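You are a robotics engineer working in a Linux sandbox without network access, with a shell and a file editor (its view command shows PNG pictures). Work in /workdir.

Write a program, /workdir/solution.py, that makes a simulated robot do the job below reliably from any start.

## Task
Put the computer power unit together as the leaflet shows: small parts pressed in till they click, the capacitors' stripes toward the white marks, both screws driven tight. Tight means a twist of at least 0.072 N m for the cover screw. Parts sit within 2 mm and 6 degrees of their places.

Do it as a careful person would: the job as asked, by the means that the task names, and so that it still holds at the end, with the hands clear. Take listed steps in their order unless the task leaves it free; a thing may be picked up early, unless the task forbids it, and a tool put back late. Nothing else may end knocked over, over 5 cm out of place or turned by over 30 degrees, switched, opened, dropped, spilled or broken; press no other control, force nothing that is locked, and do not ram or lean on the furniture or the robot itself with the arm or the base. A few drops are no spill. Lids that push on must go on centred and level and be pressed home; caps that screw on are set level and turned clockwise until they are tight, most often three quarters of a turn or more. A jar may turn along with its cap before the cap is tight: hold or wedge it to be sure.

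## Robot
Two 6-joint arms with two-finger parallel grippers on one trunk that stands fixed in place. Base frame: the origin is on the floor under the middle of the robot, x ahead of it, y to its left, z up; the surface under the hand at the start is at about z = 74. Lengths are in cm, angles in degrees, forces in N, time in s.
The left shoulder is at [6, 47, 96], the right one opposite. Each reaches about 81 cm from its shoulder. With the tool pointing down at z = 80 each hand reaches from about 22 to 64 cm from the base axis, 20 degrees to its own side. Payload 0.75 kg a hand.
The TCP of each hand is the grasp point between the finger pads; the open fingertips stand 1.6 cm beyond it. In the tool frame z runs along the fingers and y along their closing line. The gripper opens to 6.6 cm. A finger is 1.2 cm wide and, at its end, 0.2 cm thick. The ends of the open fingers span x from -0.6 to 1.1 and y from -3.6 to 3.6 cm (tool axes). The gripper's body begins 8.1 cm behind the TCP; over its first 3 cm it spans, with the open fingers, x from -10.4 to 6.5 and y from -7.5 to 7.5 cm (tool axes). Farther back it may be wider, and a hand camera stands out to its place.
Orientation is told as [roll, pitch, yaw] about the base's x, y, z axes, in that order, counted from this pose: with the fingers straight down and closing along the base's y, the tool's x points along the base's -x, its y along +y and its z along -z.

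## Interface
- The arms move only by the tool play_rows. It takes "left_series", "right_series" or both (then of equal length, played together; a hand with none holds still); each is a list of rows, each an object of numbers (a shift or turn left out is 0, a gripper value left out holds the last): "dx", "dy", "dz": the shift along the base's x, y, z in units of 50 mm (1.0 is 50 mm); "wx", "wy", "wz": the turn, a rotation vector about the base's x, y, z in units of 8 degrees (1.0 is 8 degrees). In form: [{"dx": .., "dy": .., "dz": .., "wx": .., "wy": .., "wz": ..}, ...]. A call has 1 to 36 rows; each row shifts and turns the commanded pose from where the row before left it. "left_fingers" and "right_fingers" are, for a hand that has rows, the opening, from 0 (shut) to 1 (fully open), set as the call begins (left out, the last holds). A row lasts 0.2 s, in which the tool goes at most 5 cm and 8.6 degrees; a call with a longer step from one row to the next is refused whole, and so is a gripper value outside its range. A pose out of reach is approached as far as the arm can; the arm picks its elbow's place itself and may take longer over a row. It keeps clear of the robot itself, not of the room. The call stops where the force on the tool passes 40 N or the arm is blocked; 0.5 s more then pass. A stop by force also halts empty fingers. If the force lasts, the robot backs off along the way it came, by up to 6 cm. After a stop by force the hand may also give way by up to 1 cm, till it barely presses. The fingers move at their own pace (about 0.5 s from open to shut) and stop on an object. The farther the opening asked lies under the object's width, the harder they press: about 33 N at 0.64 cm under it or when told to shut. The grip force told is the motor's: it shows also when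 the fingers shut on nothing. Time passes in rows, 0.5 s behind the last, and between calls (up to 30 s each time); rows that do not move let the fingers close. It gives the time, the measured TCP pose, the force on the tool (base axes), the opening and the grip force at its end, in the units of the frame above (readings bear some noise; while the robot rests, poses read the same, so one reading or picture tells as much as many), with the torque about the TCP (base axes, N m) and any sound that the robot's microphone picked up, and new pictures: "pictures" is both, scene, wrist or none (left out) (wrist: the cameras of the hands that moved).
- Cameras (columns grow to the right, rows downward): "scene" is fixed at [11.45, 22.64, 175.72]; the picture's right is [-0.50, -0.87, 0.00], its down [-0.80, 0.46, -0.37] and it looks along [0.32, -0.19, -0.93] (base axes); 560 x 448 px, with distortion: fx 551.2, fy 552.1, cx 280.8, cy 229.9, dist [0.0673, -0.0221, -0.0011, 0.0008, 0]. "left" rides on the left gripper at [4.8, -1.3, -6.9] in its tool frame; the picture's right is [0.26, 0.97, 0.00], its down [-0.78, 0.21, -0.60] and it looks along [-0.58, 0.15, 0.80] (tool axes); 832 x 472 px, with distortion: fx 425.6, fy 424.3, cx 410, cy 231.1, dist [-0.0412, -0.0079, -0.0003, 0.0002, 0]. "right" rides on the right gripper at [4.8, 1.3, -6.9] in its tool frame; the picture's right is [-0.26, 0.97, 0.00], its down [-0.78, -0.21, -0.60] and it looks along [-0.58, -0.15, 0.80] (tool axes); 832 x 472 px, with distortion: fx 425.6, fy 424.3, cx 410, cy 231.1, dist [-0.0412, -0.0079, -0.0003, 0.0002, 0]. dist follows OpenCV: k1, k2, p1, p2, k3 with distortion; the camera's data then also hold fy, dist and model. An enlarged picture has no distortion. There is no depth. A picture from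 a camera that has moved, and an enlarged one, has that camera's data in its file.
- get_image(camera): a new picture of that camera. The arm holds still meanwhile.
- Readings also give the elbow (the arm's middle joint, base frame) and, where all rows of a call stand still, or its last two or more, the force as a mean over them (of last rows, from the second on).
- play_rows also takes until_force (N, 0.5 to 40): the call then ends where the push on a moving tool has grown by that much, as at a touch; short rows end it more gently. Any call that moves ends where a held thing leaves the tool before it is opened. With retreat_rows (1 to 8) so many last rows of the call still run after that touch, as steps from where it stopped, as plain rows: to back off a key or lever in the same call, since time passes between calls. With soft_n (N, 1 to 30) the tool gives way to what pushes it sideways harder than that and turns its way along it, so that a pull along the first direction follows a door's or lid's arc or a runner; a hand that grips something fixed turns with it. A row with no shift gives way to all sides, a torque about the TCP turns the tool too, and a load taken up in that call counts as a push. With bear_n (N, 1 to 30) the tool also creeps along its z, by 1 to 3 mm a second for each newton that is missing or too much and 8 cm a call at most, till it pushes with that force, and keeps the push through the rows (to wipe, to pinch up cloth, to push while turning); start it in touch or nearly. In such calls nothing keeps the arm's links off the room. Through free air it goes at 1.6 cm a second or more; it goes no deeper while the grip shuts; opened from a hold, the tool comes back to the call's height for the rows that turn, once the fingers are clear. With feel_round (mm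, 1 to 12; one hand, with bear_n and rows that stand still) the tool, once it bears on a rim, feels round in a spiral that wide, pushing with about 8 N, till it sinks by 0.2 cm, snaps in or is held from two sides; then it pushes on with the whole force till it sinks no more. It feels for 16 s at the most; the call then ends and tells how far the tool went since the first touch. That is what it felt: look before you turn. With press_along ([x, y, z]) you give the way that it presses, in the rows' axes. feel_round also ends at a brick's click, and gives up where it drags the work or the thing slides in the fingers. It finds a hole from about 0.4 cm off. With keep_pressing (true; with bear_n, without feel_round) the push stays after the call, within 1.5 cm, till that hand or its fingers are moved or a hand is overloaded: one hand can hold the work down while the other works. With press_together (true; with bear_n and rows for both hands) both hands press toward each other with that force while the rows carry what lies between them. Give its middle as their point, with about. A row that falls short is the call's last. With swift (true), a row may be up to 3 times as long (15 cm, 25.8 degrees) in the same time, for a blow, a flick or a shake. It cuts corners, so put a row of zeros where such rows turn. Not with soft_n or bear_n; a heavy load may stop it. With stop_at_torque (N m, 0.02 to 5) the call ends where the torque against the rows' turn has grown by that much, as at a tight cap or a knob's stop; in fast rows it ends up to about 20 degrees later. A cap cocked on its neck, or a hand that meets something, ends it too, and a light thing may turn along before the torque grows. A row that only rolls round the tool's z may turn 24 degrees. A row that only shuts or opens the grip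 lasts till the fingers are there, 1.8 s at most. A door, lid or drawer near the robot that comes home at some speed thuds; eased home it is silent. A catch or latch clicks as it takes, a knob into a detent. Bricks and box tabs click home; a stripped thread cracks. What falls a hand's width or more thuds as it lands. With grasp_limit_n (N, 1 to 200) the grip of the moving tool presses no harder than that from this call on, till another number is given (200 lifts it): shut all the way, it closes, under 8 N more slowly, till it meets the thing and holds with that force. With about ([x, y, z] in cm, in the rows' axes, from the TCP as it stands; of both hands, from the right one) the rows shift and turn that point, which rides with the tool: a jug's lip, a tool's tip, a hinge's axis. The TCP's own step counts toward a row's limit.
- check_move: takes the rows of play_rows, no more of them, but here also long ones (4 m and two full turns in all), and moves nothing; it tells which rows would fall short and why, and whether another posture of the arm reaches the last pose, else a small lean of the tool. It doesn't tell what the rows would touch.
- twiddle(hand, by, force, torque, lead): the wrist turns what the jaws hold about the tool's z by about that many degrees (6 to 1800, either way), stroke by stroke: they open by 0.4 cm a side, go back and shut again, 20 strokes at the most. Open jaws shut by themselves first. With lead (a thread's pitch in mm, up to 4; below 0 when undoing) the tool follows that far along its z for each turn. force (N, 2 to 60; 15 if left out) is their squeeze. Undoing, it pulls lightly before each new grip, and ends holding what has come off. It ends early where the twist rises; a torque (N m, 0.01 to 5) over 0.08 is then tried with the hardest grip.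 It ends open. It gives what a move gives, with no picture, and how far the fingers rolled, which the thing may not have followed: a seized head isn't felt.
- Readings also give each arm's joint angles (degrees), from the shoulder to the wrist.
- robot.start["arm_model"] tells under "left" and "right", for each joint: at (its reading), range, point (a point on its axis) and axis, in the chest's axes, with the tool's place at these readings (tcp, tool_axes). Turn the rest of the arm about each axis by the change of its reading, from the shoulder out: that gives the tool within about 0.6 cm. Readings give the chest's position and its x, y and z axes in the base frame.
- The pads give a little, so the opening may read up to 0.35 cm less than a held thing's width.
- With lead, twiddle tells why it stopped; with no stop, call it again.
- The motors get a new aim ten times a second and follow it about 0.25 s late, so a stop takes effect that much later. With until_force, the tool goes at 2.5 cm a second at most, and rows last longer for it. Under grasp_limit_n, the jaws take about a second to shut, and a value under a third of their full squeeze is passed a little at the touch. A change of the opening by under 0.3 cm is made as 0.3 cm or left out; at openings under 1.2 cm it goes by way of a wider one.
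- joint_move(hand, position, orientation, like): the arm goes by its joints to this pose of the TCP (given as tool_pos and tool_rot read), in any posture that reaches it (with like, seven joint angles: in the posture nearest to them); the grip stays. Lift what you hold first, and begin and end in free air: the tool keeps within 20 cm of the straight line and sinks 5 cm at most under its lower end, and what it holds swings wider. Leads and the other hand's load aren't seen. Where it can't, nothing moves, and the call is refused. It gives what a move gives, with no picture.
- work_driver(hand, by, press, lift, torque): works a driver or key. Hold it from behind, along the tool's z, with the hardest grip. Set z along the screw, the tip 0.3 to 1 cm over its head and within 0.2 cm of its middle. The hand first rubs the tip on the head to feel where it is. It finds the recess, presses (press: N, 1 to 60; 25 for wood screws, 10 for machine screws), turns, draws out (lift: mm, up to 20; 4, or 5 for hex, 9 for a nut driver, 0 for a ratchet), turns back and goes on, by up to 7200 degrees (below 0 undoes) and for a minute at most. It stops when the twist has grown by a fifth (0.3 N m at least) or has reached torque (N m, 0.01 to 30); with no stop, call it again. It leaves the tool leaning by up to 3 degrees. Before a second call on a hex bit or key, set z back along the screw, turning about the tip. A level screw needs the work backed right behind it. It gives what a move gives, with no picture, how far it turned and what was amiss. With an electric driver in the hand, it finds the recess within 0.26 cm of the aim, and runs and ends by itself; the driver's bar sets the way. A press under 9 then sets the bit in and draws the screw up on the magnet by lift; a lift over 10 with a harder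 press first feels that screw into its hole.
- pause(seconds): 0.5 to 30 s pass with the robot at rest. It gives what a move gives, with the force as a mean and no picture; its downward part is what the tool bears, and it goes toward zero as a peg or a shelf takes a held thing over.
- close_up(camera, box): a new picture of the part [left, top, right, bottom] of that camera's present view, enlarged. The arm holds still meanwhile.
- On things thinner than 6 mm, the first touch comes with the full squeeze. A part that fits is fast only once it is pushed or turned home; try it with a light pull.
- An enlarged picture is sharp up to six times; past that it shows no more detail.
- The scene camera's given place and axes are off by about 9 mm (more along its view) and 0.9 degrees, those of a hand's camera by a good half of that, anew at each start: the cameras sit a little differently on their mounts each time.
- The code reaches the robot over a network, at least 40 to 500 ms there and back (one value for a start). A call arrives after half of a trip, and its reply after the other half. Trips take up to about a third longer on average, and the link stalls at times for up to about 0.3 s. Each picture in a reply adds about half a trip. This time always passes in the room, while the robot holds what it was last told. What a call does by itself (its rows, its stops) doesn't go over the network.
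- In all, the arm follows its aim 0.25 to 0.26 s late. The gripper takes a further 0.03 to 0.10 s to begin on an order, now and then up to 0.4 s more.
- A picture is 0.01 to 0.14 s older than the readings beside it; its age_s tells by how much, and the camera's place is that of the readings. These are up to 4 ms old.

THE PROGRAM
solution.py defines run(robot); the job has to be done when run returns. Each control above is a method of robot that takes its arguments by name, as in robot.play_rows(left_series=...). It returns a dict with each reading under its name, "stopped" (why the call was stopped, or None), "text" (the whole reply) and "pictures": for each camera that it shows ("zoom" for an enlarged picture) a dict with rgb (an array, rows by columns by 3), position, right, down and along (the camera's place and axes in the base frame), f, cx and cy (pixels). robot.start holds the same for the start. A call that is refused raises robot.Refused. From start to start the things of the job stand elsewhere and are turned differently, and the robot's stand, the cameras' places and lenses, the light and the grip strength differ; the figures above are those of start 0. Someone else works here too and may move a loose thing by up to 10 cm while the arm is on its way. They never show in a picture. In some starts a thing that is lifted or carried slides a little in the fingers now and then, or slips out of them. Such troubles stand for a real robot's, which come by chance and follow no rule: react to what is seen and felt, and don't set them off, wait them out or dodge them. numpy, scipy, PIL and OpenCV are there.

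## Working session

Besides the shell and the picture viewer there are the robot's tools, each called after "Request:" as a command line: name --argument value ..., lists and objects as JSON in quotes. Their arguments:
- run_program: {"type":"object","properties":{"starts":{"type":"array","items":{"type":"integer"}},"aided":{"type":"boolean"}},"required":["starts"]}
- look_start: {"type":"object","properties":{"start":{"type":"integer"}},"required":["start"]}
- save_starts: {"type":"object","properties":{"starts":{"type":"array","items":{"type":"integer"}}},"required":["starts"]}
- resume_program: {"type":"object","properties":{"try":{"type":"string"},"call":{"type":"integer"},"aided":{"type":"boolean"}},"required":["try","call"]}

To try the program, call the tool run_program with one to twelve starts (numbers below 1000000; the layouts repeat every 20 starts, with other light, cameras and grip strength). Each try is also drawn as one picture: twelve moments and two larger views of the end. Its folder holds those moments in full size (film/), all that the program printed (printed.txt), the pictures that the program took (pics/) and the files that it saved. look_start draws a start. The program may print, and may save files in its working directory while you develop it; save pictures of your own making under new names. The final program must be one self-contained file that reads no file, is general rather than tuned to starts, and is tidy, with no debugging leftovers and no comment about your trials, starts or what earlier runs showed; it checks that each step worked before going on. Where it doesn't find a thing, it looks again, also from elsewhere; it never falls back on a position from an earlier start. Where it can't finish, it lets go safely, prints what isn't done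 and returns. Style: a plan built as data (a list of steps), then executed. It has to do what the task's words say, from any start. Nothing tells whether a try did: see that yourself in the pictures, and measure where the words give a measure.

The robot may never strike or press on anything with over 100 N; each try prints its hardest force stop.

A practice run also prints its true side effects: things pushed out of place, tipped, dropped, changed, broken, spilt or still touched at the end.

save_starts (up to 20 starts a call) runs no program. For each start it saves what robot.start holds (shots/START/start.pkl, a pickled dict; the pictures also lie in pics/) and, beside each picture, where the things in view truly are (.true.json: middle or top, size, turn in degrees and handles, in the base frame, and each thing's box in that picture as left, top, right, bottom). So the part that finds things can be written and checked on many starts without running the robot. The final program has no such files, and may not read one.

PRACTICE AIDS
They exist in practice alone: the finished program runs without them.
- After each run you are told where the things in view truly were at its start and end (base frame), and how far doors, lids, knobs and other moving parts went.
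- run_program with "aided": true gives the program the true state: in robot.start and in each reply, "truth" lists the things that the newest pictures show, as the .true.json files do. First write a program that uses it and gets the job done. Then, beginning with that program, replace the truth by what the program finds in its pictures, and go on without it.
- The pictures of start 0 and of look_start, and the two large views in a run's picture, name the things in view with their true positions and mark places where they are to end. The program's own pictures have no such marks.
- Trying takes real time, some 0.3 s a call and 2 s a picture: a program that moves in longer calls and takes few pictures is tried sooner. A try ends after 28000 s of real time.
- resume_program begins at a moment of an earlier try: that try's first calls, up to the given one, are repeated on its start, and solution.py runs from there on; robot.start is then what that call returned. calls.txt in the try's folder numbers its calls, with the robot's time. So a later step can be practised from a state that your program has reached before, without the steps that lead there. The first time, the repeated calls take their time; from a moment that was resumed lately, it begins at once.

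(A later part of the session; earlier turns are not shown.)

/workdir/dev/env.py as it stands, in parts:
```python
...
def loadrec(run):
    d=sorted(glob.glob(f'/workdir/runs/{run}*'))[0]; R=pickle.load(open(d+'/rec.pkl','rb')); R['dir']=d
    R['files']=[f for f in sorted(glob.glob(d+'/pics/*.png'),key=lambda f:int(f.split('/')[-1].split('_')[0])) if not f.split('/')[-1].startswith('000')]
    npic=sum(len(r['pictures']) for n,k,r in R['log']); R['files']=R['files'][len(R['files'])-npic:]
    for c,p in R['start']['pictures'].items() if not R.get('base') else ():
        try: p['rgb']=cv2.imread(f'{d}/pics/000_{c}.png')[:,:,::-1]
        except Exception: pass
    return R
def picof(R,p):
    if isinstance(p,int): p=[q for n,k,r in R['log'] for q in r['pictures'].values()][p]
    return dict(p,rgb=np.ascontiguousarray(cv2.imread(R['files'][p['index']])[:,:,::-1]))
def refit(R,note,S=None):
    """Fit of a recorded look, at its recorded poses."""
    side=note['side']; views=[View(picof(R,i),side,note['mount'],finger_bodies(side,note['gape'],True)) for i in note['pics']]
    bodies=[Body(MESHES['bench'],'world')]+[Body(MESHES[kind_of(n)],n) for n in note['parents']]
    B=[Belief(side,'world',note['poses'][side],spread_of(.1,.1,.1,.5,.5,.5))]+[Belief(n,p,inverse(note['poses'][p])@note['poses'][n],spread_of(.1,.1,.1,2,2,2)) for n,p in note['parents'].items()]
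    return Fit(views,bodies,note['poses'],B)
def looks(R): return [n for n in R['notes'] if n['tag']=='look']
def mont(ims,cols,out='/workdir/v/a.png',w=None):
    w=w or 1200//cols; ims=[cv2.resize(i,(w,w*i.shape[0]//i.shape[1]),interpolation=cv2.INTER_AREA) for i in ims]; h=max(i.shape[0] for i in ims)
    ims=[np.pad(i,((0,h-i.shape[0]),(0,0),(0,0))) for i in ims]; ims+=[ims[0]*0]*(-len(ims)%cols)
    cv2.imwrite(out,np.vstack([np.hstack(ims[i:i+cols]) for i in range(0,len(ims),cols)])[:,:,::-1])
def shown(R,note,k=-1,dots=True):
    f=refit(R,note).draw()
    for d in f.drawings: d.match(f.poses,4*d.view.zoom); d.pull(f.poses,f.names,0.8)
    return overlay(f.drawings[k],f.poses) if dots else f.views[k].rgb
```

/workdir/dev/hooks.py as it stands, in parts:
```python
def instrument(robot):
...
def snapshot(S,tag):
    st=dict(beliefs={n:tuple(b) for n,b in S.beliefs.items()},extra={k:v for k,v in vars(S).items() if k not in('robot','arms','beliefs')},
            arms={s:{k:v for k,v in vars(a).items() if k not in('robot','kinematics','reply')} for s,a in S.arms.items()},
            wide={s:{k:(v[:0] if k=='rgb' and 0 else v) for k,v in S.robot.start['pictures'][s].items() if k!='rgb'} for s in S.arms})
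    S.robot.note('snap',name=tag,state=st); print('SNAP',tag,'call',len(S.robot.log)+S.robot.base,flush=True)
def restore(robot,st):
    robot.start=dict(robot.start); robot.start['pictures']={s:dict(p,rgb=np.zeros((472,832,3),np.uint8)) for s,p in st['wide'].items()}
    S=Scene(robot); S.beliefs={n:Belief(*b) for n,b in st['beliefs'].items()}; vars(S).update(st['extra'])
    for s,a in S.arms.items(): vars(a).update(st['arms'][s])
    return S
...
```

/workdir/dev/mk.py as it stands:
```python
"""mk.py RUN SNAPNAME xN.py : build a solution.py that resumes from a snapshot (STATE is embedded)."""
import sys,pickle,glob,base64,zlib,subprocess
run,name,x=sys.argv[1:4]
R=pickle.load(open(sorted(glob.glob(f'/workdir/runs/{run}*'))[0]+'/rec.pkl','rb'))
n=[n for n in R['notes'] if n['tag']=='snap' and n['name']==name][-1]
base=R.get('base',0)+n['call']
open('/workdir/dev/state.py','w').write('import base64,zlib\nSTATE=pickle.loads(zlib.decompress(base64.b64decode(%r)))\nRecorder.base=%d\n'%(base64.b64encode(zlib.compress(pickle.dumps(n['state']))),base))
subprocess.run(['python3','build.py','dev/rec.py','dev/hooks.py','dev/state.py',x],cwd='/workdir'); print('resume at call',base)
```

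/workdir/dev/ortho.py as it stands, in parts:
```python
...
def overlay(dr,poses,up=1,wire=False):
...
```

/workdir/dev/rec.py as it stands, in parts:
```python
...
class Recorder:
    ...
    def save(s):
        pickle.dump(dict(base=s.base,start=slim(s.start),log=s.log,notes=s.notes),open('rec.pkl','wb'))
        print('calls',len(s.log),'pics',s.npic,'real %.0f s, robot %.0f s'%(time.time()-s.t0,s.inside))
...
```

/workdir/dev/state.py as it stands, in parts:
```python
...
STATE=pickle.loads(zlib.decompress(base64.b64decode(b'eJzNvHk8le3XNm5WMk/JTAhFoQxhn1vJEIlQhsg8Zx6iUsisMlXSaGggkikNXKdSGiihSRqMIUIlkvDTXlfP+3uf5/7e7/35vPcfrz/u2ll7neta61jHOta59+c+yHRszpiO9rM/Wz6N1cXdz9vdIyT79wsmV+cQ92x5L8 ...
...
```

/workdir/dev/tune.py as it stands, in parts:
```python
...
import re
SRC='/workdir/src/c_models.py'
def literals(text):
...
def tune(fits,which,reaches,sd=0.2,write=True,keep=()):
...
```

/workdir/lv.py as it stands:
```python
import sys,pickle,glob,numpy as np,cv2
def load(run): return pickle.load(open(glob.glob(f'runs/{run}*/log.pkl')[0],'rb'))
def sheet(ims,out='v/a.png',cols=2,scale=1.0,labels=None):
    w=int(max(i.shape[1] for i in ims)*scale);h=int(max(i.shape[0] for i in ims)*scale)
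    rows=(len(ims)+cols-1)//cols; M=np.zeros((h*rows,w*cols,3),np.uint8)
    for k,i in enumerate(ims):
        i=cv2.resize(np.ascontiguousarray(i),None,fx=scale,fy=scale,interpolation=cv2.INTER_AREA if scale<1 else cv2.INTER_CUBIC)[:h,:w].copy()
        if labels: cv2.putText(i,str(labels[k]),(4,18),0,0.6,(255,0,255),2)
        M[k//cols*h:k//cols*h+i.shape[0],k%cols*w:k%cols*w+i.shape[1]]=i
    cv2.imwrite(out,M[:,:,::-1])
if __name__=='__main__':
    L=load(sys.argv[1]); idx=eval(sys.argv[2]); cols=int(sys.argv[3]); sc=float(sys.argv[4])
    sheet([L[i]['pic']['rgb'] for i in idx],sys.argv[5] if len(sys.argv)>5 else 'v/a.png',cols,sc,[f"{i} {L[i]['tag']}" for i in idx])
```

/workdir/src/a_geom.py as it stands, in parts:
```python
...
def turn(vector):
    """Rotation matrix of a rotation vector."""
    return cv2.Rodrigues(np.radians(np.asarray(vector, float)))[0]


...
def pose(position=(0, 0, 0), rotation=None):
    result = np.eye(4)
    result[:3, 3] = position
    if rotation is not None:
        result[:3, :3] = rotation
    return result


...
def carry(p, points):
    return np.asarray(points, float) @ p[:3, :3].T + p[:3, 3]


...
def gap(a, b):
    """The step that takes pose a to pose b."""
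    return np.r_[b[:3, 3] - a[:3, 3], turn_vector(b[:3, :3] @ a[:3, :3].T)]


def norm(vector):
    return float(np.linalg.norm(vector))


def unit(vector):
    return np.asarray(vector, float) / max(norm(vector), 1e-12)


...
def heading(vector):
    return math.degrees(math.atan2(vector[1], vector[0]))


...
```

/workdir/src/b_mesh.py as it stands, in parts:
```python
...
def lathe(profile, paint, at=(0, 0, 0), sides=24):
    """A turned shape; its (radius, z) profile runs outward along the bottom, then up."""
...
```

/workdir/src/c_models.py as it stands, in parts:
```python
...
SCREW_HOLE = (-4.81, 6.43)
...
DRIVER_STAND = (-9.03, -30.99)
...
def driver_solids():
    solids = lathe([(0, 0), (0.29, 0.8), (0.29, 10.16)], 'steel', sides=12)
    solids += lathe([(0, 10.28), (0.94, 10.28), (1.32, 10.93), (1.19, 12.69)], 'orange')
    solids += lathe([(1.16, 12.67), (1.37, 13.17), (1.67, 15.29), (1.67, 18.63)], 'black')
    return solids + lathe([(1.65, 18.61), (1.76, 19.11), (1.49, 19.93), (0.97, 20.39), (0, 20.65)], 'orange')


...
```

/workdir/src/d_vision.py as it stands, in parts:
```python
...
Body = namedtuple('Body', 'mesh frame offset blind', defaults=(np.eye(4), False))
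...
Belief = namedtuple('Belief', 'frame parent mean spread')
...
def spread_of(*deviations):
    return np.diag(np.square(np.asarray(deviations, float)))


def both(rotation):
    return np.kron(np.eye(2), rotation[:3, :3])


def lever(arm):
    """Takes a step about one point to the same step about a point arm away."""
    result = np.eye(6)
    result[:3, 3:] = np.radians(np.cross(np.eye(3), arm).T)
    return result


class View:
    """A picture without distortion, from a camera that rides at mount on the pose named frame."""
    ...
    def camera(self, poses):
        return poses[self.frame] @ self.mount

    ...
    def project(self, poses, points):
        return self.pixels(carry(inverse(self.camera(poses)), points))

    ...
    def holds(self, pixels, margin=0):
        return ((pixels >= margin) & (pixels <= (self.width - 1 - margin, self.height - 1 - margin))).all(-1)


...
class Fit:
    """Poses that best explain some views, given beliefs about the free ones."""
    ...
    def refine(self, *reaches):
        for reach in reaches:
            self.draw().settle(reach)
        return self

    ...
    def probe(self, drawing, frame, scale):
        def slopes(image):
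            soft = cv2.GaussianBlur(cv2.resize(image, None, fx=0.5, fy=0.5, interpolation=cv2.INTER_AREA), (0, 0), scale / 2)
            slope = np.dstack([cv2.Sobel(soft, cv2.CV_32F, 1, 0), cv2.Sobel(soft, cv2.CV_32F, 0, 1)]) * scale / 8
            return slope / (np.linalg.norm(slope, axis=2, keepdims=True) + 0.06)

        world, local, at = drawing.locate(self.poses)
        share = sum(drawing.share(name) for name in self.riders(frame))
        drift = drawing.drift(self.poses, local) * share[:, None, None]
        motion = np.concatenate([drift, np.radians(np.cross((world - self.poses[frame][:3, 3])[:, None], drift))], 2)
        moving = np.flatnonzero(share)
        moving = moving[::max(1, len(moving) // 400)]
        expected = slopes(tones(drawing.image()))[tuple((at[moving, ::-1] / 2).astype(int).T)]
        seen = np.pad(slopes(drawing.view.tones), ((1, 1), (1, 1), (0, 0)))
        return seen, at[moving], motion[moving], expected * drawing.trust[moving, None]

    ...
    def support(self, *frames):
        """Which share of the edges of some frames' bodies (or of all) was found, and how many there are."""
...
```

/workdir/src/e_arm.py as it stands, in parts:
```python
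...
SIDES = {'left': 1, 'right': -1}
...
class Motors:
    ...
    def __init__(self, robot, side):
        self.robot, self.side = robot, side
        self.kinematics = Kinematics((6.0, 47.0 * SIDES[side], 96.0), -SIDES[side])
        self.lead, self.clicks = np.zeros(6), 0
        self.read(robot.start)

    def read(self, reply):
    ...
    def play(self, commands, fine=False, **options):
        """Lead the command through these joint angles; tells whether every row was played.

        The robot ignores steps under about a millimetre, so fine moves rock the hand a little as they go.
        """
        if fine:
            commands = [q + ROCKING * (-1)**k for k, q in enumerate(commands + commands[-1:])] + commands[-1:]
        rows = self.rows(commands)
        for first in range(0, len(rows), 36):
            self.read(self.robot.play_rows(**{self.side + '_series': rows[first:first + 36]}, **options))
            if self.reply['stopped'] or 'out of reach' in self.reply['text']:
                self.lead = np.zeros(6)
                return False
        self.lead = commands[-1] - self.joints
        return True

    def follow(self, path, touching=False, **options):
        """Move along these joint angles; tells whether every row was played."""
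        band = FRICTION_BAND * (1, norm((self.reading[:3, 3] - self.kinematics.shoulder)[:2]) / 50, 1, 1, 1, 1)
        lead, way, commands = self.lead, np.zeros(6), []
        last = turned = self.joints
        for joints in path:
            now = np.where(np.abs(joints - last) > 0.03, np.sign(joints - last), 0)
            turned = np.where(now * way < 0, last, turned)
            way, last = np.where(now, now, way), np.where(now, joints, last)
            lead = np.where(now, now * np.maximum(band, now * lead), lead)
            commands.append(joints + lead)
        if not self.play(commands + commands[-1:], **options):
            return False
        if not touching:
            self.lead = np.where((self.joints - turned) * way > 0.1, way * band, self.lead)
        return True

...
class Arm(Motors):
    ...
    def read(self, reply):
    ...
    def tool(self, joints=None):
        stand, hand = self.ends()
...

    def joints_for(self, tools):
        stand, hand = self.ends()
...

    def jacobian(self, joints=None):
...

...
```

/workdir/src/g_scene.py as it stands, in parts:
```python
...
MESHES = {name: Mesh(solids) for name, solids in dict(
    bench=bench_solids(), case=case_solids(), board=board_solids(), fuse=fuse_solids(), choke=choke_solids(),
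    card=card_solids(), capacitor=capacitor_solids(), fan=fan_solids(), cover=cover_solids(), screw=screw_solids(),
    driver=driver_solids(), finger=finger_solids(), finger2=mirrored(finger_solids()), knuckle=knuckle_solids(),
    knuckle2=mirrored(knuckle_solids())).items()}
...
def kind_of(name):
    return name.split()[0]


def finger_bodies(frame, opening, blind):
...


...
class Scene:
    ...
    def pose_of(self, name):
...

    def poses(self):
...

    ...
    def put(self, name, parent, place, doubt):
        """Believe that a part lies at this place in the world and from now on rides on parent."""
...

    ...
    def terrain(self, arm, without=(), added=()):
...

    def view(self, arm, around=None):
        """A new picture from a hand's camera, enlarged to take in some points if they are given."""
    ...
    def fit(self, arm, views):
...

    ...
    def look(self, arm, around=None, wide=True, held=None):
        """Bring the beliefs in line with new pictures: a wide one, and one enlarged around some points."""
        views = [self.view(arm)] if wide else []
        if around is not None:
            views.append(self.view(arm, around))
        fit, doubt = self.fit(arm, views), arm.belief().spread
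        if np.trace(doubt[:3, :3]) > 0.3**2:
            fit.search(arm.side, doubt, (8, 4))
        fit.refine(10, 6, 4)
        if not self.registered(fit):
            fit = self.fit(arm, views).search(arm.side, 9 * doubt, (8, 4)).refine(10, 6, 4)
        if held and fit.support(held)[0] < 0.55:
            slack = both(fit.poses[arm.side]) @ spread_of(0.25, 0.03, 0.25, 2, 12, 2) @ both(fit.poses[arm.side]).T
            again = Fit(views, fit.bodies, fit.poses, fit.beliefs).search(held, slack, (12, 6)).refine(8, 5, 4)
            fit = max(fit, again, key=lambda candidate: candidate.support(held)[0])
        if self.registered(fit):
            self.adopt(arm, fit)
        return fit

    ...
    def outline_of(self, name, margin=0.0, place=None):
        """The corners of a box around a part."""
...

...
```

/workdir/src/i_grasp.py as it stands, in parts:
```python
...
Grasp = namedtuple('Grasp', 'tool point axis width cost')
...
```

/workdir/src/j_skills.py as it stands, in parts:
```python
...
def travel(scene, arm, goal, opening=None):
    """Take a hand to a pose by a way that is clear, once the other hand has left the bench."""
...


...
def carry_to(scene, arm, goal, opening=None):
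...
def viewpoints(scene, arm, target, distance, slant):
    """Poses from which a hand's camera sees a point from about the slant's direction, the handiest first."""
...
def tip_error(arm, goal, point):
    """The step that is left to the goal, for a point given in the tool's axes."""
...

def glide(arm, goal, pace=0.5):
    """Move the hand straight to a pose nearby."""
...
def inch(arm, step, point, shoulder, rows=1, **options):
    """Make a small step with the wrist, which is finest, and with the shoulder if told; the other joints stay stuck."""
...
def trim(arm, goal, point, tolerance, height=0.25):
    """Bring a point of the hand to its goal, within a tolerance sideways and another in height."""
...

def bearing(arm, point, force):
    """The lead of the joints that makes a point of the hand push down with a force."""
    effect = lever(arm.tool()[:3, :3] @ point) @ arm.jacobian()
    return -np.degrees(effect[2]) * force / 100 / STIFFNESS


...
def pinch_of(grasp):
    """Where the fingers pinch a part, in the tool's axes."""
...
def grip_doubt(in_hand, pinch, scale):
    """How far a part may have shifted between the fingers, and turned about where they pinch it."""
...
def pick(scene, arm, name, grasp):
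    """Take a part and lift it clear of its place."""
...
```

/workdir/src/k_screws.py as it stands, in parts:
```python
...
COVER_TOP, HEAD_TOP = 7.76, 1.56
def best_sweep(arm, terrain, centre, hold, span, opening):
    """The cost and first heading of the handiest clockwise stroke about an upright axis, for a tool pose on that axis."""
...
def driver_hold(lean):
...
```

View /workdir/v/a.png

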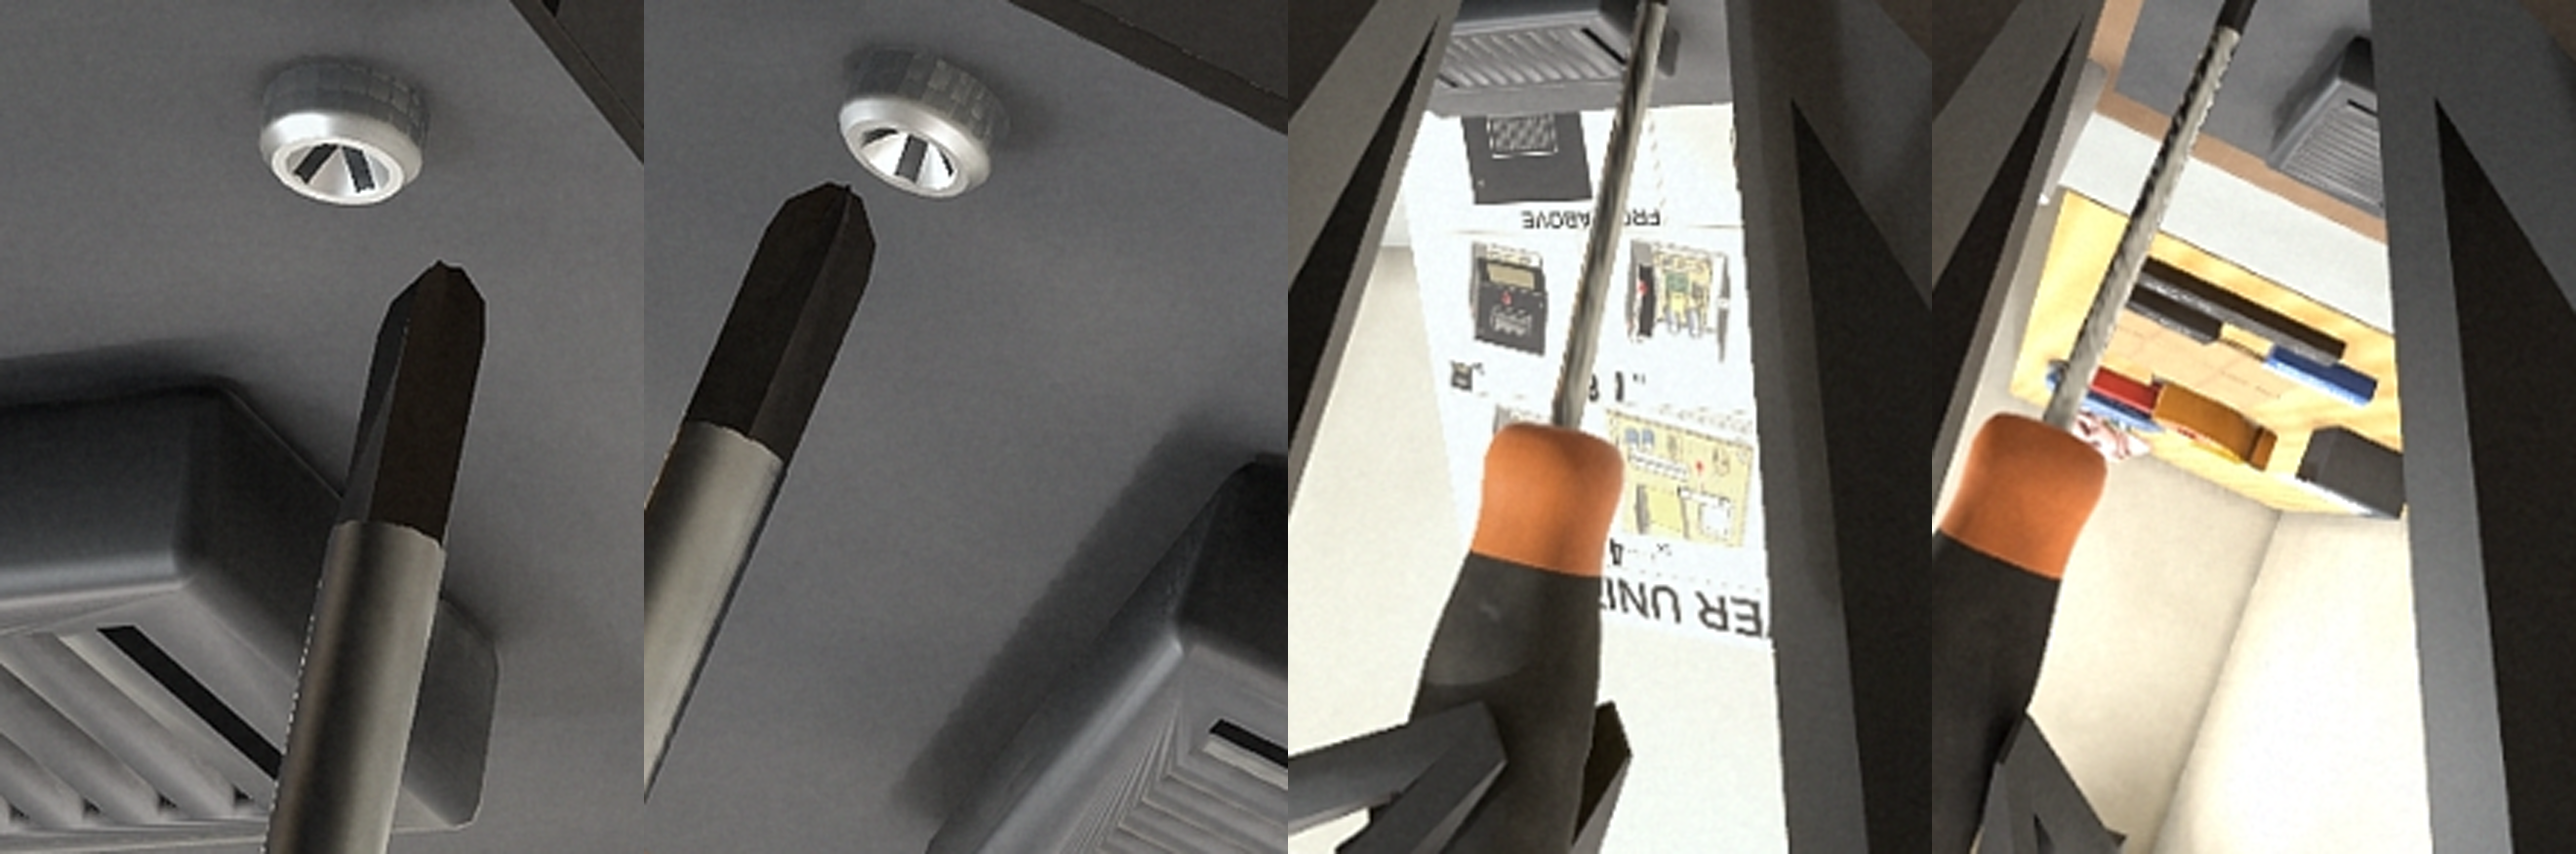

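```bash
cd /workdir; export OMP_NUM_THREADS=1 OPENBLAS_NUM_THREADS=1; cat > /tmp/a.py <<'E'
exec(open('/workdir/dev/env.py').read())
R=loadrec('031'); L=looks(R)
F=[refit(R,L[4]),refit(R,L[5])]
def tri(k,pix):
    A=np.zeros((3,3)); b=np.zeros(3); rays=[]
    for f,p in zip(F,pix):
        v=f.views[k]; c=v.camera(f.poses); d=unit(c[:3,:3]@np.r_[(np.array(p)-v.centre)/v.f,1]); P=np.eye(3)-np.outer(d,d); A+=P; b+=P@c[:3,3]; rays.append((c[:3,3],P))
    x=np.linalg.solve(A,b); return x,[round(norm(P@(x-o)),3) for o,P in rays]
P=[tri(1,[(451.3,271.5),(369,244.6)]),tri(1,[(432.5,362.8),(330.9,331.3)]),tri(0,[(395.3,330.3),(342,328.6)]),tri(0,[(384.7,372.7),(322.3,370.3)])]
for p,e in P: print(p,e,norm(p-P[0][0]),unit(p-P[0][0]))
print(carry(F[1].poses['screw 1'],(0,0,1.56)),F[1].poses['driver'][:3,3],F[1].poses['driver'][:3,2], F[1].poses['right'][:3,3])
print(L[0]['before']['driver'][:3,2:].T,L[1]['poses']['driver'][:3,2:].T)
E
python3 /tmp/a.py
```

```text
[-4.12  7.35  9.77] [0.037, 0.037] 0.0 [0. 0. 0.]
[-4.11  7.25 11.32] [0.032, 0.032] 1.5561145727196688 [ 0.01 -0.07  1.  ]
[-3.93  6.68 20.18] [0.057, 0.057] 10.437718293572804 [ 0.02 -0.06  1.  ]
[-3.99  6.45 22.52] [0.011, 0.011] 12.787414068231373 [ 0.01 -0.07  1.  ]
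[-3.9   6.39  8.89] [-4.11  5.85  9.88] [0.01 0.03 1.  ] [-3.98  6.43 26.32]
[[  0.02  -0.01   1.  ]
 [ -9.01 -30.95   0.09]] [[  0.04  -0.02   1.  ]
 [ -9.05 -30.87   0.11]]
```

```bash
cd /workdir; export OMP_NUM_THREADS=1 OPENBLAS_NUM_THREADS=1; rm -f v/a.png; cat > /tmp/a.py <<'E'
exec(open('/workdir/dev/env.py').read())
ims=[]
for run in ['014','013_start2','013_start3','013_start11']:
    try: R=loadrec(run)
    except Exception as e: print(run,e); continue
    for n in looks(R):
        if n['support']['driver'][1]>40:
            f=refit(R,n); v=f.views[0]; p=v.project(f.poses,np.array([[*DRIVER_STAND,0],[*DRIVER_STAND,7.5],[*DRIVER_STAND,12]]))
            if v.holds(p,20).all():
                c=p.mean(0).astype(int); im=shown(R,n,0); s=im.shape[0]/v.rgb.shape[0]
                im=np.pad(im,((200,200),(200,200),(0,0))); c=(c*s).astype(int)+200; h=int(90*s)
                ims.append(im[c[1]-h:c[1]+h,c[0]-h:c[0]+h]); print(run,n['side'],v.camera(f.poses)[:3,3],np.array(n['support']['driver']))
mont(ims[:8],4,w=400)
E
python3 /tmp/a.py; ls runs
```

```text
014 right [-21.55 -24.21  46.26] [ 0.83 74.2 ]
014 right [ -7.84 -18.56  27.34] [  0.79 100.5 ]
002_start1
003_start1
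004_start1
005_start1
006_start1
007_start1
007_start5
008_start1
008_start5
009_start1
010_start1
011_start1
012_start0
013_start11
013_start14
013_start17
013_start2
013_start3
013_start5
014_start0
015_start0
016_start0
017_start0
018_start0
019_start0
020_start0
021_start0
022_start0
023_start0
024_start0
025_start0
026_start0
027_start0
028_start0
029_start0
030_start0
031_start0
```

View /workdir/v/a.png

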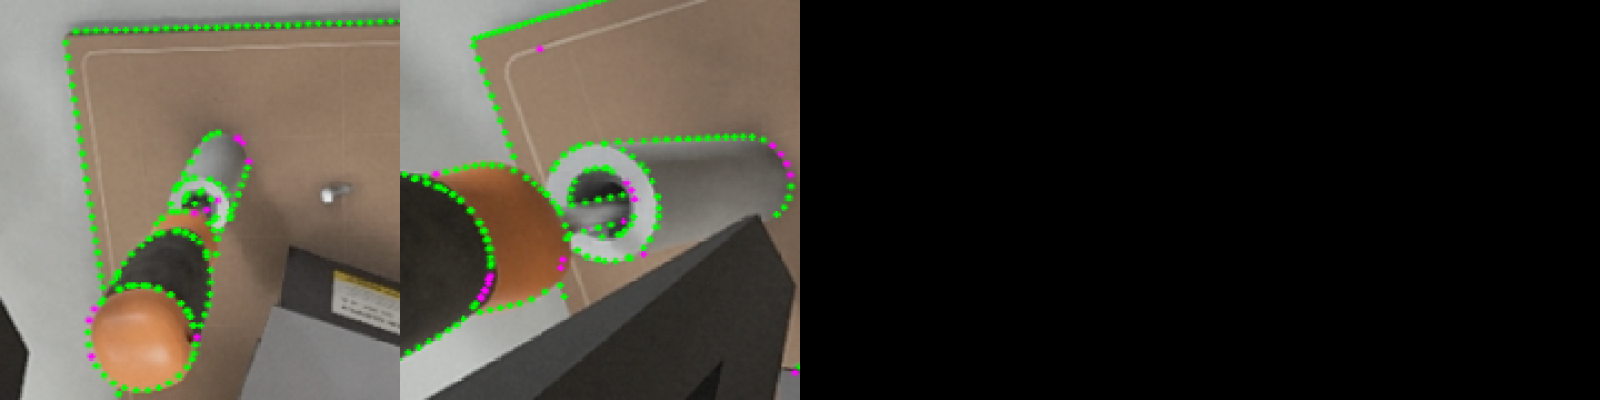

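```bash
cd /workdir; export OMP_NUM_THREADS=1 OPENBLAS_NUM_THREADS=1; rm -f v/a.png; cp src/c_models.py /tmp/c_models.bak
python3 - <<'E'
import re
p='/workdir/src/c_models.py'; t=open(p).read()
t=t.replace("""    solids = lathe([(0, 0), (0.29, 0.8), (0.29, 10.16)], 'steel', sides=12)
""","""    solids = lathe([(0, 0), (0.1, 0), (0.28, 0.42), (0.28, 1.55)], 'black', sides=16)
    solids += lathe([(0.3, 1.55), (0.3, 10.400)], 'steel', sides=16)
""")
open(p,'w').write(t)
E
cat > /tmp/a.py <<'E'
exec(open('/workdir/dev/env.py').read()); exec(open('/workdir/dev/tune.py').read())
for n,m in MESHES.items(): m.name=n
R=loadrec('031'); L=looks(R)
def sight(R,ns,place,sd):
    views=[];poses=dict(ns[-1]['poses']);B=[]
    for k,n in enumerate(ns):
        fr='cam%d'%k; poses[fr]=n['poses'][n['side']]
        blind=[b._replace(frame=fr if s==n['side'] else s) for s in SIDES for b in finger_bodies(s,n['gape'] if s==n['side'] else 3.3,True)]
        views+=[View(picof(R,i),fr,n['mount'],blind) for i in n['pics']]; B.append(Belief(fr,'world',poses[fr],spread_of(.1,.1,.1,.3,.3,.3)))
    if place is not None: poses['driver']=place
    B+=[Belief('driver','world',poses['driver'],spread_of(*sd))]+[Belief(n,'world',poses[n],spread_of(.05,.05,.05,.3,.3,.3)) for n in('cover','case')]
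    return Fit(views,[Body(MESHES['bench'],'world')]+[Body(MESHES[kind_of(n)],n) for n in('driver','case','cover')],poses,B)
ax=unit([0.012,-0.068,1]); P=pose((-4.12,7.35,9.77),turn(np.degrees(np.cross(Z,ax))))
fits=[sight(R,L[3:6],P,(.2,.2,.2,1,1,.1))]
R2=loadrec('014'); fits+=[sight(R2,[n for n in looks(R2) if n['support']['driver'][1]>40],None,(.2,.2,.03,1,1,.1))]
P0=L[0]['before']['driver']; fits+=[sight(R,L[0:2],P0,(.2,.2,.03,1,1,.1))]
for f in fits: f.refine(8,5,4); print(np.array(f.support('driver')),f.poses['driver'][:3,3],f.poses['driver'][:3,2])
tune(fits,['driver'],[14,10,8,6,5,4])
ims=[]
for f in fits:
    f.refine(5,4); print(np.array(f.support('driver')),f.poses['driver'][:3,3],f.poses['driver'][:3,2])
f=fits[0]; ims=[overlay(d,f.poses) for d in f.drawings[1:]]+[overlay(fits[2].drawings[-1],fits[2].poses)]
mont(ims,3,w=560)
E
python3 /tmp/a.py; grep -A6 "def driver_solids" src/c_models.py
```

```text
[  0.73 765.1 ] [-4.12  7.37  9.81] [ 0.01 -0.07  1.  ]
[  0.79 168.6 ] [ -9.03 -30.95  -0.03] [ 0.03 -0.02  1.  ]
[  0.54 551.9 ] [ -9.08 -30.88   0.09] [ 0.04 -0.02  1.  ]
reach 14 support 0.712 max step 0.088
reach 10 support 0.772 max step 0.045
reach 8 support 0.804 max step 0.044
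reach 6 support 0.820 max step 0.036
reach 5 support 0.822 max step 0.023
reach 4 support 0.823 max step 0.022
L161:13.17>13.27(0.17) L161:15.29>15.14(0.12) L161:18.63>18.84(0.04) L162:18.61>18.84(0.04) L162:1.76>1.65(0.02) L162:20.65>20.55(0.05)
[  0.85 780.2 ] [-4.12  7.36  9.78] [ 0.01 -0.08  1.  ]
[  0.83 157.6 ] [ -9.01 -31.01  -0.03] [ 0.02 -0.01  1.  ]
[  0.83 588.7 ] [ -9.04 -30.84   0.09] [ 0.03 -0.01  1.  ]
def driver_solids():
    solids = lathe([(0, 0), (0.12, 0), (0.28, 0.42), (0.28, 1.57)], 'black', sides=16)
    solids += lathe([(0.28, 1.56), (0.28, 10.400)], 'steel', sides=16)
    solids += lathe([(0, 10.31), (0.9, 10.31), (1.3, 10.85), (1.2, 12.76)], 'orange')
    solids += lathe([(1.25, 12.76), (1.38, 13.27), (1.62, 15.14), (1.62, 18.84)], 'black')
    return solids + lathe([(1.64, 18.84), (1.65, 19.2), (1.56, 19.92), (0.93, 20.4), (0, 20.55)], 'orange')
```

View /workdir/v/a.png

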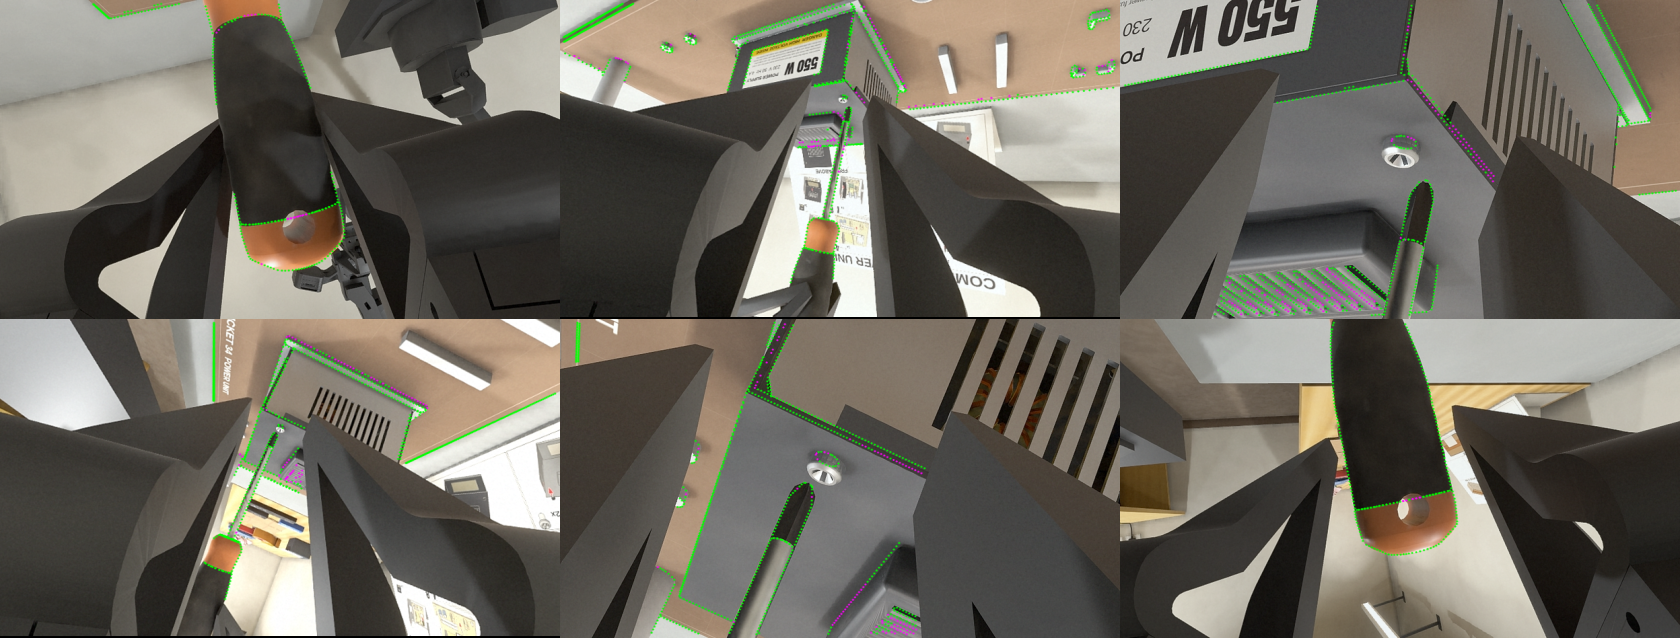

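```bash
cd /workdir; export OMP_NUM_THREADS=1 OPENBLAS_NUM_THREADS=1
python3 - <<'E'
p='/workdir/src/g_scene.py'; t=open(p).read()
t=t.replace("""            slack = both(fit.poses[arm.side]) @ spread_of(0.25, 0.03, 0.25, 2, 12, 2) @ both(fit.poses[arm.side]).T
""","""            axes = both(fit.poses[self.beliefs[held].parent])
            slack = 16 * axes @ self.beliefs[held].spread @ axes.T
""")
open(p,'w').write(t)
p='/workdir/src/e_arm.py'; t=open(p).read()
t=t.replace("self.lead, self.clicks = np.zeros(6), 0","self.lead, self.push, self.clicks = np.zeros(6), np.zeros(6), 0")
t=t.replace("""                self.lead = np.zeros(6)
                return False""","""                self.lead, self.push = np.zeros(6), np.zeros(6)
                return False""")
t=t.replace('''    def follow(self, path, touching=False, **options):
        """Move along these joint angles; tells whether every row was played."""''','''    def follow(self, path, touching=False, pushes=None, **options):
        """Move along these joint angles, with a further lead for each if it is to push; tells whether every row was played."""''')
t=t.replace("lead, way, commands = self.lead, np.zeros(6), []","lead, way, commands = self.lead - self.push, np.zeros(6), []")
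t=t.replace("""        if not self.play(commands + commands[-1:], **options):""","""        pushes = np.zeros((len(commands), 6)) if pushes is None else pushes
        commands, self.push = list(commands + pushes), pushes[-1]
        if not self.play(commands + commands[-1:], **options):""")
open(p,'w').write(t)
p='/workdir/src/j_skills.py'; t=open(p).read()
t=t.replace('''def bearing(arm, point, force):
    """The lead of the joints that makes a point of the hand push down with a force."""
    effect = lever(arm.tool()[:3, :3] @ point) @ arm.jacobian()''','''def bearing(arm, point, force, joints=None):
    """The lead of the joints that makes a point of the hand push down with a force."""
    effect = lever(arm.tool(joints)[:3, :3] @ point) @ arm.jacobian(joints)''')
open(p,'w').write(t)
p='/workdir/src/d_vision.py'; t=open(p).read()
t=t.replace("moving = np.flatnonzero(share)\n","moving = np.flatnonzero((share != 0) & drawing.view.holds(at, 2))\n")
open(p,'w').write(t)
E
cat > dev/x18.py <<'E'
def extra(a): return [l[:90] for l in a.reply['text'].split('\n') if not l.startswith(('left','right','time','chest','stops so'))]
def truth(robot):
    T=robot.log[-1][2].get('truth') or []
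    return [(t['name'][-6:],t['centre'],t['yaw'],t['tilt']) for t in T if 'screw' in t['name'] and t['centre'][2]>80]
def run(robot):
    robot=Recorder(robot); instrument(robot)
    try:
        S=restore(robot,STATE); name='screw 1'; a=S.arms['right']; L=S.arms['left']
        S.put(name,'cover',S.pose_of('cover')@pose((SCREW_HOLE[0]*-1,SCREW_HOLE[1]*-1,7.76-1.18)),(.03,.03,.03,.5,.5,.5))
        head=lambda: carry(S.pose_of(name),(0,0,HEAD_TOP))
        hold=driver_hold(50); c,az=best_sweep(a,S.terrain(a),S.pose_of('driver')[:3,3],hold,0,5.5)
        spin=turn((az-heading(S.pose_of('driver')[:3,0]))*Z); t=pose(rotation=spin)@hold
        grasp=Grasp(t,np.array([0,0,16.3]),t[:3,1],3.3,0)
        pick(S,a,'driver',grasp); print(pinch_of(grasp),truth(robot))
        c,az=best_sweep(a,S.terrain(a),head(),hold,80,3.4); print('sweep',c,az)
        def goal(az,dz):
            inh=S.beliefs['driver'].mean; up=inh[:3,2]; y=unit(Y-up*up[1]); Rr=turn(az*Z)@np.array([np.cross(y,up),y,up])
            return pose(head()+dz*Z-Rr@inh[:3,3],Rr)
        travel(S,a,goal(az,3.0))
        S.x=dict(az=az,grasp=tuple(grasp)); snapshot(S,'hover')
        ch=[]
        for z in range(0,360,30):
            v=viewpoints(S,L,head(),28,turn(z*Z)@X+Z)
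            if v: ch.append((v[0][0],z,v[0][2]))
        way=lambda c: unit((c[2]@L.mount)[:3,3]-head())
        p,q=min(((p,q) for p in ch for q in ch if way(p)@way(q)<0.8 and p[0]>=q[0]),key=lambda pq:pq[0][0]+pq[1][0])
        def look(wide):
            tip=S.pose_of('driver')[:3,3]
            f=S.look(L,np.vstack([S.outline_of(name,1.0),tip+3*Z]),wide,held='driver'); print('  drv',np.array(f.support('driver')),np.array(f.support(name)),np.array(f.support('cover')),'moved',S.pose_of('driver')[:3,3]-tip,'tip-head',S.pose_of('driver')[:3,3]-head(),S.pose_of('driver')[:2,2],truth(robot))
        b=S.beliefs['driver']; S.beliefs['driver']=b._replace(spread=b.spread+grip_doubt(b.mean,pinch_of(grasp),0.7)+spread_of(.2,.2,.2,.5,.5,.1))
        for c in (p,q): carry_to(S,L,c[2]); look(True)
        tip=lambda: S.beliefs['driver'].mean[:3,3]
        def loose(): b=S.beliefs['driver']; S.beliefs['driver']=b._replace(spread=b.spread+spread_of(.05,.05,.05,.2,.2,.1))
        glide(a,goal(az,1.0)); print(trim(a,goal(az,0.6),tip(),0.1,0.2)); loose(); look(False); print(trim(a,goal(az,0.3),tip(),0.05,0.2)); loose(); look(False); print(trim(a,goal(az,0.2),tip(),0.05,0.2))
        snapshot(S,'above')
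        inch(a,tip_error(a,goal(az,-0.3),tip()),tip(),True,4,touching=True); loose(); look(False)
        for F in (5,10):
            a.follow([a.joints]*3,True,np.array([bearing(a,tip(),F)]*3)); loose(); look(False); print(F,a.force,extra(a))
        snapshot(S,'pressed')
        for k in range(8):
            t0=a.tool(); c=S.pose_of('driver')[:3,3]
            path=a.joints_for(np.array([goal(az-10*k-d,c[2]-head()[2]) for d in (2.5,5,7.5,10)]))
            ok=a.follow(path,True,np.array([bearing(a,tip(),10,j) for j in path])); loose(); look(False)
            print(k,ok,gap(goal(az,0),a.tool())[3:],a.force,a.reply['right_moment'],extra(a))
        snapshot(S,'turned')
    except Exception: traceback.print_exc(); snapshot(S,'error')
    robot.save()
E
python3 dev/mk.py 028 turned dev/x18.py
```

```text
resume at call 754
```

Request:
resume_program --try "028_start0" --call 754 --aided true

```text
start 0: the program ran to its end; ended at 1736 s after 46 calls; force stops 0; side effects: psu driver is still touched; picture: runs/032_start0/film.png
truly, at the start (base frame, cm): supply board middle [48.5, 22.6, 78.6], turned -90.0 degrees; case fan middle [35.4, 37.4, 79.2], turned 164.0 degrees; supply cover middle [47.4, -17.9, 79.8], turned 69.0 degrees; ceramic fuse middle [31.0, 22.5, 76.3], turned -90.0 degrees; copper choke middle [43.6, 37.6, 75.8], turned -58.0 degrees; control card middle [31.0, 32.0, 77.8], turned -90.0 degrees; capacitor middle [32.5, -3.2, 76.3], turned 76.0 degrees; capacitor middle [52.4, 41.1, 76.3], turned -55.0 degrees; cover screw middle [37.7, -4.1, 75.5], turned -167.0 degrees; cover screw middle [35.2, -19.8, 75.5], turned 155.0 degrees; cross screwdriver middle [33.8, -25.9, 85.4], turned -115.0 degrees; steel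 supply case middle [43.5, 5.4, 79.3], turned -90.0 degrees; brown work board middle [42.5, 5.5, 78.3], turned -90.0 degrees; power unit leaflet middle [72.1, 3.7, 87.3], turned -86.0 degrees
truly, at the end (base frame, cm): supply board middle [43.4, 6.1, 78.3], turned -90.0 degrees; supply cover middle [43.4, 5.5, 80.5], turned 90.0 degrees; copper choke middle [42.8, 9.0, 78.1], turned 90.0 degrees; capacitor middle [47.7, 8.7, 78.3], turned -92.0 degrees; capacitor middle [47.7, 5.2, 78.3], turned -90.0 degrees; cover screw middle [38.7, 11.9, 83.3], turned -54.0 degrees; cross screwdriver middle [38.6, 12.0, 94.0], turned 20.0 degrees; steel supply case middle [43.5, 5.4, 79.3], turned -90.0 degrees; brown work board middle [42.5, 5.5, 78.3], turned -90.0 degrees; power unit leaflet middle [72.1, 3.7, 87.3], turned -86.0 degrees
ew', [38.7, 11.9, 83.3], 10.0, 0), ('driver', [38.6, 12.3, 94.1], 109.0, 87)]
5 [-8.87 -9.96  1.94] []
  drv [ 0.79 86.9 ] [ 0.66 23.8 ] [  0.82 241.65] moved [0. 0. 0.] tip-head [ 0.14 -0.61 -0.17] [-0.01  0.03] [(' screw', [38.7, 11.9, 83.3], 10.0, 0), ('driver', [38.5, 12.2, 94.1], 102.0, 86)]
10 [-3.96 -2.98  9.3 ] []
SNAP pressed call 784
  drv [ 0.75 91.  ] [ 0.62 23.8 ] [  0.78 246.7 ] moved [0. 0. 0.] tip-head [ 0.01 -1.16 -0.3 ] [-0.02  0.04] [(' screw', [38.7, 11.9, 83.3], 10.0, 0), ('driver', [38.5, 11.9, 94.0], 83.0, 85)]
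0 True [-1.94 -1.15 -9.72] [7.1 9.3 9.3] [-0.12, 0.03, 0.06] []
  drv [ 0.91 85.5 ] [ 0.62 23.8 ] [  0.75 244.  ] moved [0. 0. 0.] tip-head [-0.08 -0.79 -0.3 ] [-0.01  0.02] [(' screw', [38.7, 11.9, 83.3], 6.0, 0), ('driver', [38.5, 12.0, 94.0], 75.0, 85)]
1 True [ -1.1   -0.94 -19.51] [7.  8.6 8.3] [-0.05, 0.11, 0.23] []
  drv [ 0.92 83.1 ] [ 0.66 25.2 ] [  0.74 240.3 ] moved [0. 0. 0.] tip-head [-0.13 -0.63 -0.31] [-0.01  0.02] [(' screw', [38.7, 11.9, 83.3], -4.0, 0), ('driver', [38.6, 12.1, 94.0], 67.0, 85)]
2 True [ -0.76  -0.83 -29.52] [6.1 8.6 7.8] [-0.08, 0.06, 0.29] []
  drv [ 0.92 81.7 ] [ 0.67 24.5 ] [  0.72 239.65] moved [0. 0. 0.] tip-head [-0.23 -0.56 -0.31] [-0.    0.01] [(' screw', [38.7, 11.9, 83.3], -14.0, 0), ('driver', [38.6, 12.0, 94.0], 61.0, 85)]
3 True [ -0.51  -0.41 -40.01] [6.8 9.8 7.6] [-0.09, -0.05, 0.35] []
  drv [ 0.88 81.7 ] [ 0.67 23.8 ] [  0.7  235.65] moved [0. 0. 0.] tip-head [-0.71 -0.86 -0.32] [0.01 0.03] [(' screw', [38.7, 11.9, 83.3], -24.0, 0), ('driver', [38.5, 11.9, 94.0], 48.0, 84)]
4 True [ -1.87  -0.04 -50.27] [-2.7 -7.3  7.3] [0.3, -0.28, 0.52] []
  drv [ 0.85 80.7 ] [ 0.66 25.9 ] [  0.69 235.3 ] moved [0. 0. 0.] tip-head [-0.71 -0.61 -0.33] [0.02 0.02] [(' screw', [38.7, 11.9, 83.3], -35.0, 0), ('driver', [38.6, 11.9, 94.0], 42.0, 84)]
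5 True [ -1.32   0.34 -60.61] [-1.9 -7.5  9.4] [0.16, -0.16, 0.66] []
  drv [ 0.79 81.3 ] [ 0.64 33.6 ] [  0.66 234.3 ] moved [0. 0. 0.] tip-head [-0.76 -0.44 -0.32] [0.01 0.02] [(' screw', [38.7, 11.9, 83.3], -44.0, 0), ('driver', [38.5, 12.0, 94.0], 29.0, 84)]
6 True [ -1.31  -0.1  -70.14] [-1.3 -6.1 12.5] [0.1, -0.14, 0.58] []
  drv [ 0.87 83.4 ] [ 0.68 44.1 ] [  0.4  233.95] moved [0. 0. 0.] tip-head [-0.8  -0.27 -0.35] [0.01 0.01] [(' screw', [38.7, 11.9, 83.3], -54.0, 0), ('driver', [38.6, 12.0, 94.0], 20.0, 84)]
7 True [ -1.06   0.14 -80.04] [-2.5 -8.6 12.7] [0.14, -0.13, 0.85] []
SNAP turned call 800
calls 46 pics 21 real 150 s, robot 135 s
```

```bash
cd /workdir; export OMP_NUM_THREADS=1 OPENBLAS_NUM_THREADS=1; head -20 runs/032_start0/printed.txt | cut -c1-260; rm -f v/a.png; cat > /tmp/a.py <<'E'
exec(open('/workdir/dev/env.py').read())
R=loadrec('032'); L=looks(R); print(len(L))
n=len(R['files']); mont([picof(R,i)['rgb'][100:380,250:560] for i in range(n-12,n)],6,w=280)
for l in L: print({k:np.array(v) for k,v in l['support'].items() if v[1]>0})
E
python3 /tmp/a.py
```

```text
  resting driver [  0.8 421.8] bg [0. 0.]
  resting driver [  0.83 165.5 ] bg [0. 0.]
  grip 3.2 33.2
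  held driver [  0.79 182.5 ] [-0.12  0.03  0.18 -0.22 -0.69  0.2 ] bg [0. 0.]
[ 0.2 -0.   0. ] [(' screw', [38.7, 11.9, 83.3], 10.0, 0), ('driver', [33.8, -26.0, 88.1], -119.0, 87)]
sweep 0.6200094516258069 100.0
SNAP hover call 767
  drv [  0.84 165.25] [ 0.72 23.8 ] [  0.68 626.05] moved [ 0.14 -0.09 -0.17] tip-head [-0.18 -0.77  2.01] [0.01 0.05] [(' screw', [38.7, 11.9, 83.3], 10.0, 0), ('driver', [38.5, 12.1, 96.2], 166.0, 89)]
  drv [  0.9 165.2] [ 0.77 28.  ] [  0.76 519.55] moved [-0.05  0.03  0.02] tip-head [-0.17 -0.73  1.98] [0.01 0.05] [(' screw', [38.7, 11.9, 83.3], 10.0, 0), ('driver', [38.5, 12.1, 96.3], 165.0, 89)]
[ 0.05  0.07 -0.11  0.37 -0.19 -0.15]
  drv [ 0.92 82.5 ] [ 0.73 23.8 ] [  0.82 275.  ] moved [-0.15 -0.02  0.07] tip-head [-0.13 -0.11  0.82] [0.   0.01] [(' screw', [38.7, 11.9, 83.3], 10.0, 0), ('driver', [38.4, 12.3, 95.2], 115.0, 87)]
[-0.03 -0.    0.13  0.19 -0.07  0.08]
  drv [ 0.92 88.  ] [ 0.76 25.2 ] [  0.86 234.25] moved [0. 0. 0.] tip-head [0.03 0.   0.17] [0. 0.] [(' screw', [38.7, 11.9, 83.3], 10.0, 0), ('driver', [38.6, 12.4, 94.5], 112.0, 87)]
[-0.03 -0.    0.03  0.19 -0.07  0.08]
SNAP above call 778
  drv [ 0.92 89.1 ] [ 0.79 39.2 ] [  0.84 239.95] moved [0. 0. 0.] tip-head [ 0.   -0.1   0.04] [0.   0.01] [(' screw', [38.7, 11.9, 83.3], 10.0, 0), ('driver', [38.6, 12.3, 94.4], 113.0, 87)]
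  drv [ 0.92 84.4 ] [ 0.68 34.3 ] [  0.84 233.95] moved [0. 0. 0.] tip-head [ 0.09 -0.34 -0.2 ] [-0.    0.02] [(' screw', [38.7, 11.9, 83.3], 10.0, 0), ('driver', [38.6, 12.3, 94.1], 109.0, 87)]
5 [-8.87 -9.96  1.94] []
  drv [ 0.79 86.9 ] [ 0.66 23.8 ] [  0.82 241.65] moved [0. 0. 0.] tip-head [ 0.14 -0.61 -0.17] [-0.01  0.03] [(' screw', [38.7, 11.9, 83.3], 10.0, 0), ('driver', [38.5, 12.2, 94.1], 102.0, 86)]
10 [-3.96 -2.98  9.3 ] []
6
{'driver': array([  0.8, 421.8])}
{'driver': array([  0.83, 165.5 ])}
{'driver': array([  0.79, 182.5 ])}
{'world': array([  0.82, 529.75]), 'case': array([ 0.89, 12.25]), 'driver': array([  0.84, 165.25]), 'cover': array([  0.68, 626.05]), 'screw 1': array([ 0.72, 23.8 ]), 'screw 2': array([0.72, 7.7 ])}
{'world': array([  0.81, 463.4 ]), 'case': array([ 0.88, 43.4 ]), 'driver': array([  0.9, 165.2]), 'fan': array([ 0.44, 37.75]), 'cover': array([  0.76, 519.55]), 'screw 1': array([ 0.77, 28.  ])}
{'world': array([  0.64, 112.65]), 'case': array([ 0.92, 18.55]), 'driver': array([ 0.92, 82.5 ]), 'fan': array([ 0.02, 11.  ]), 'cover': array([  0.82, 275.  ]), 'screw 1': array([ 0.73, 23.8 ])}
```

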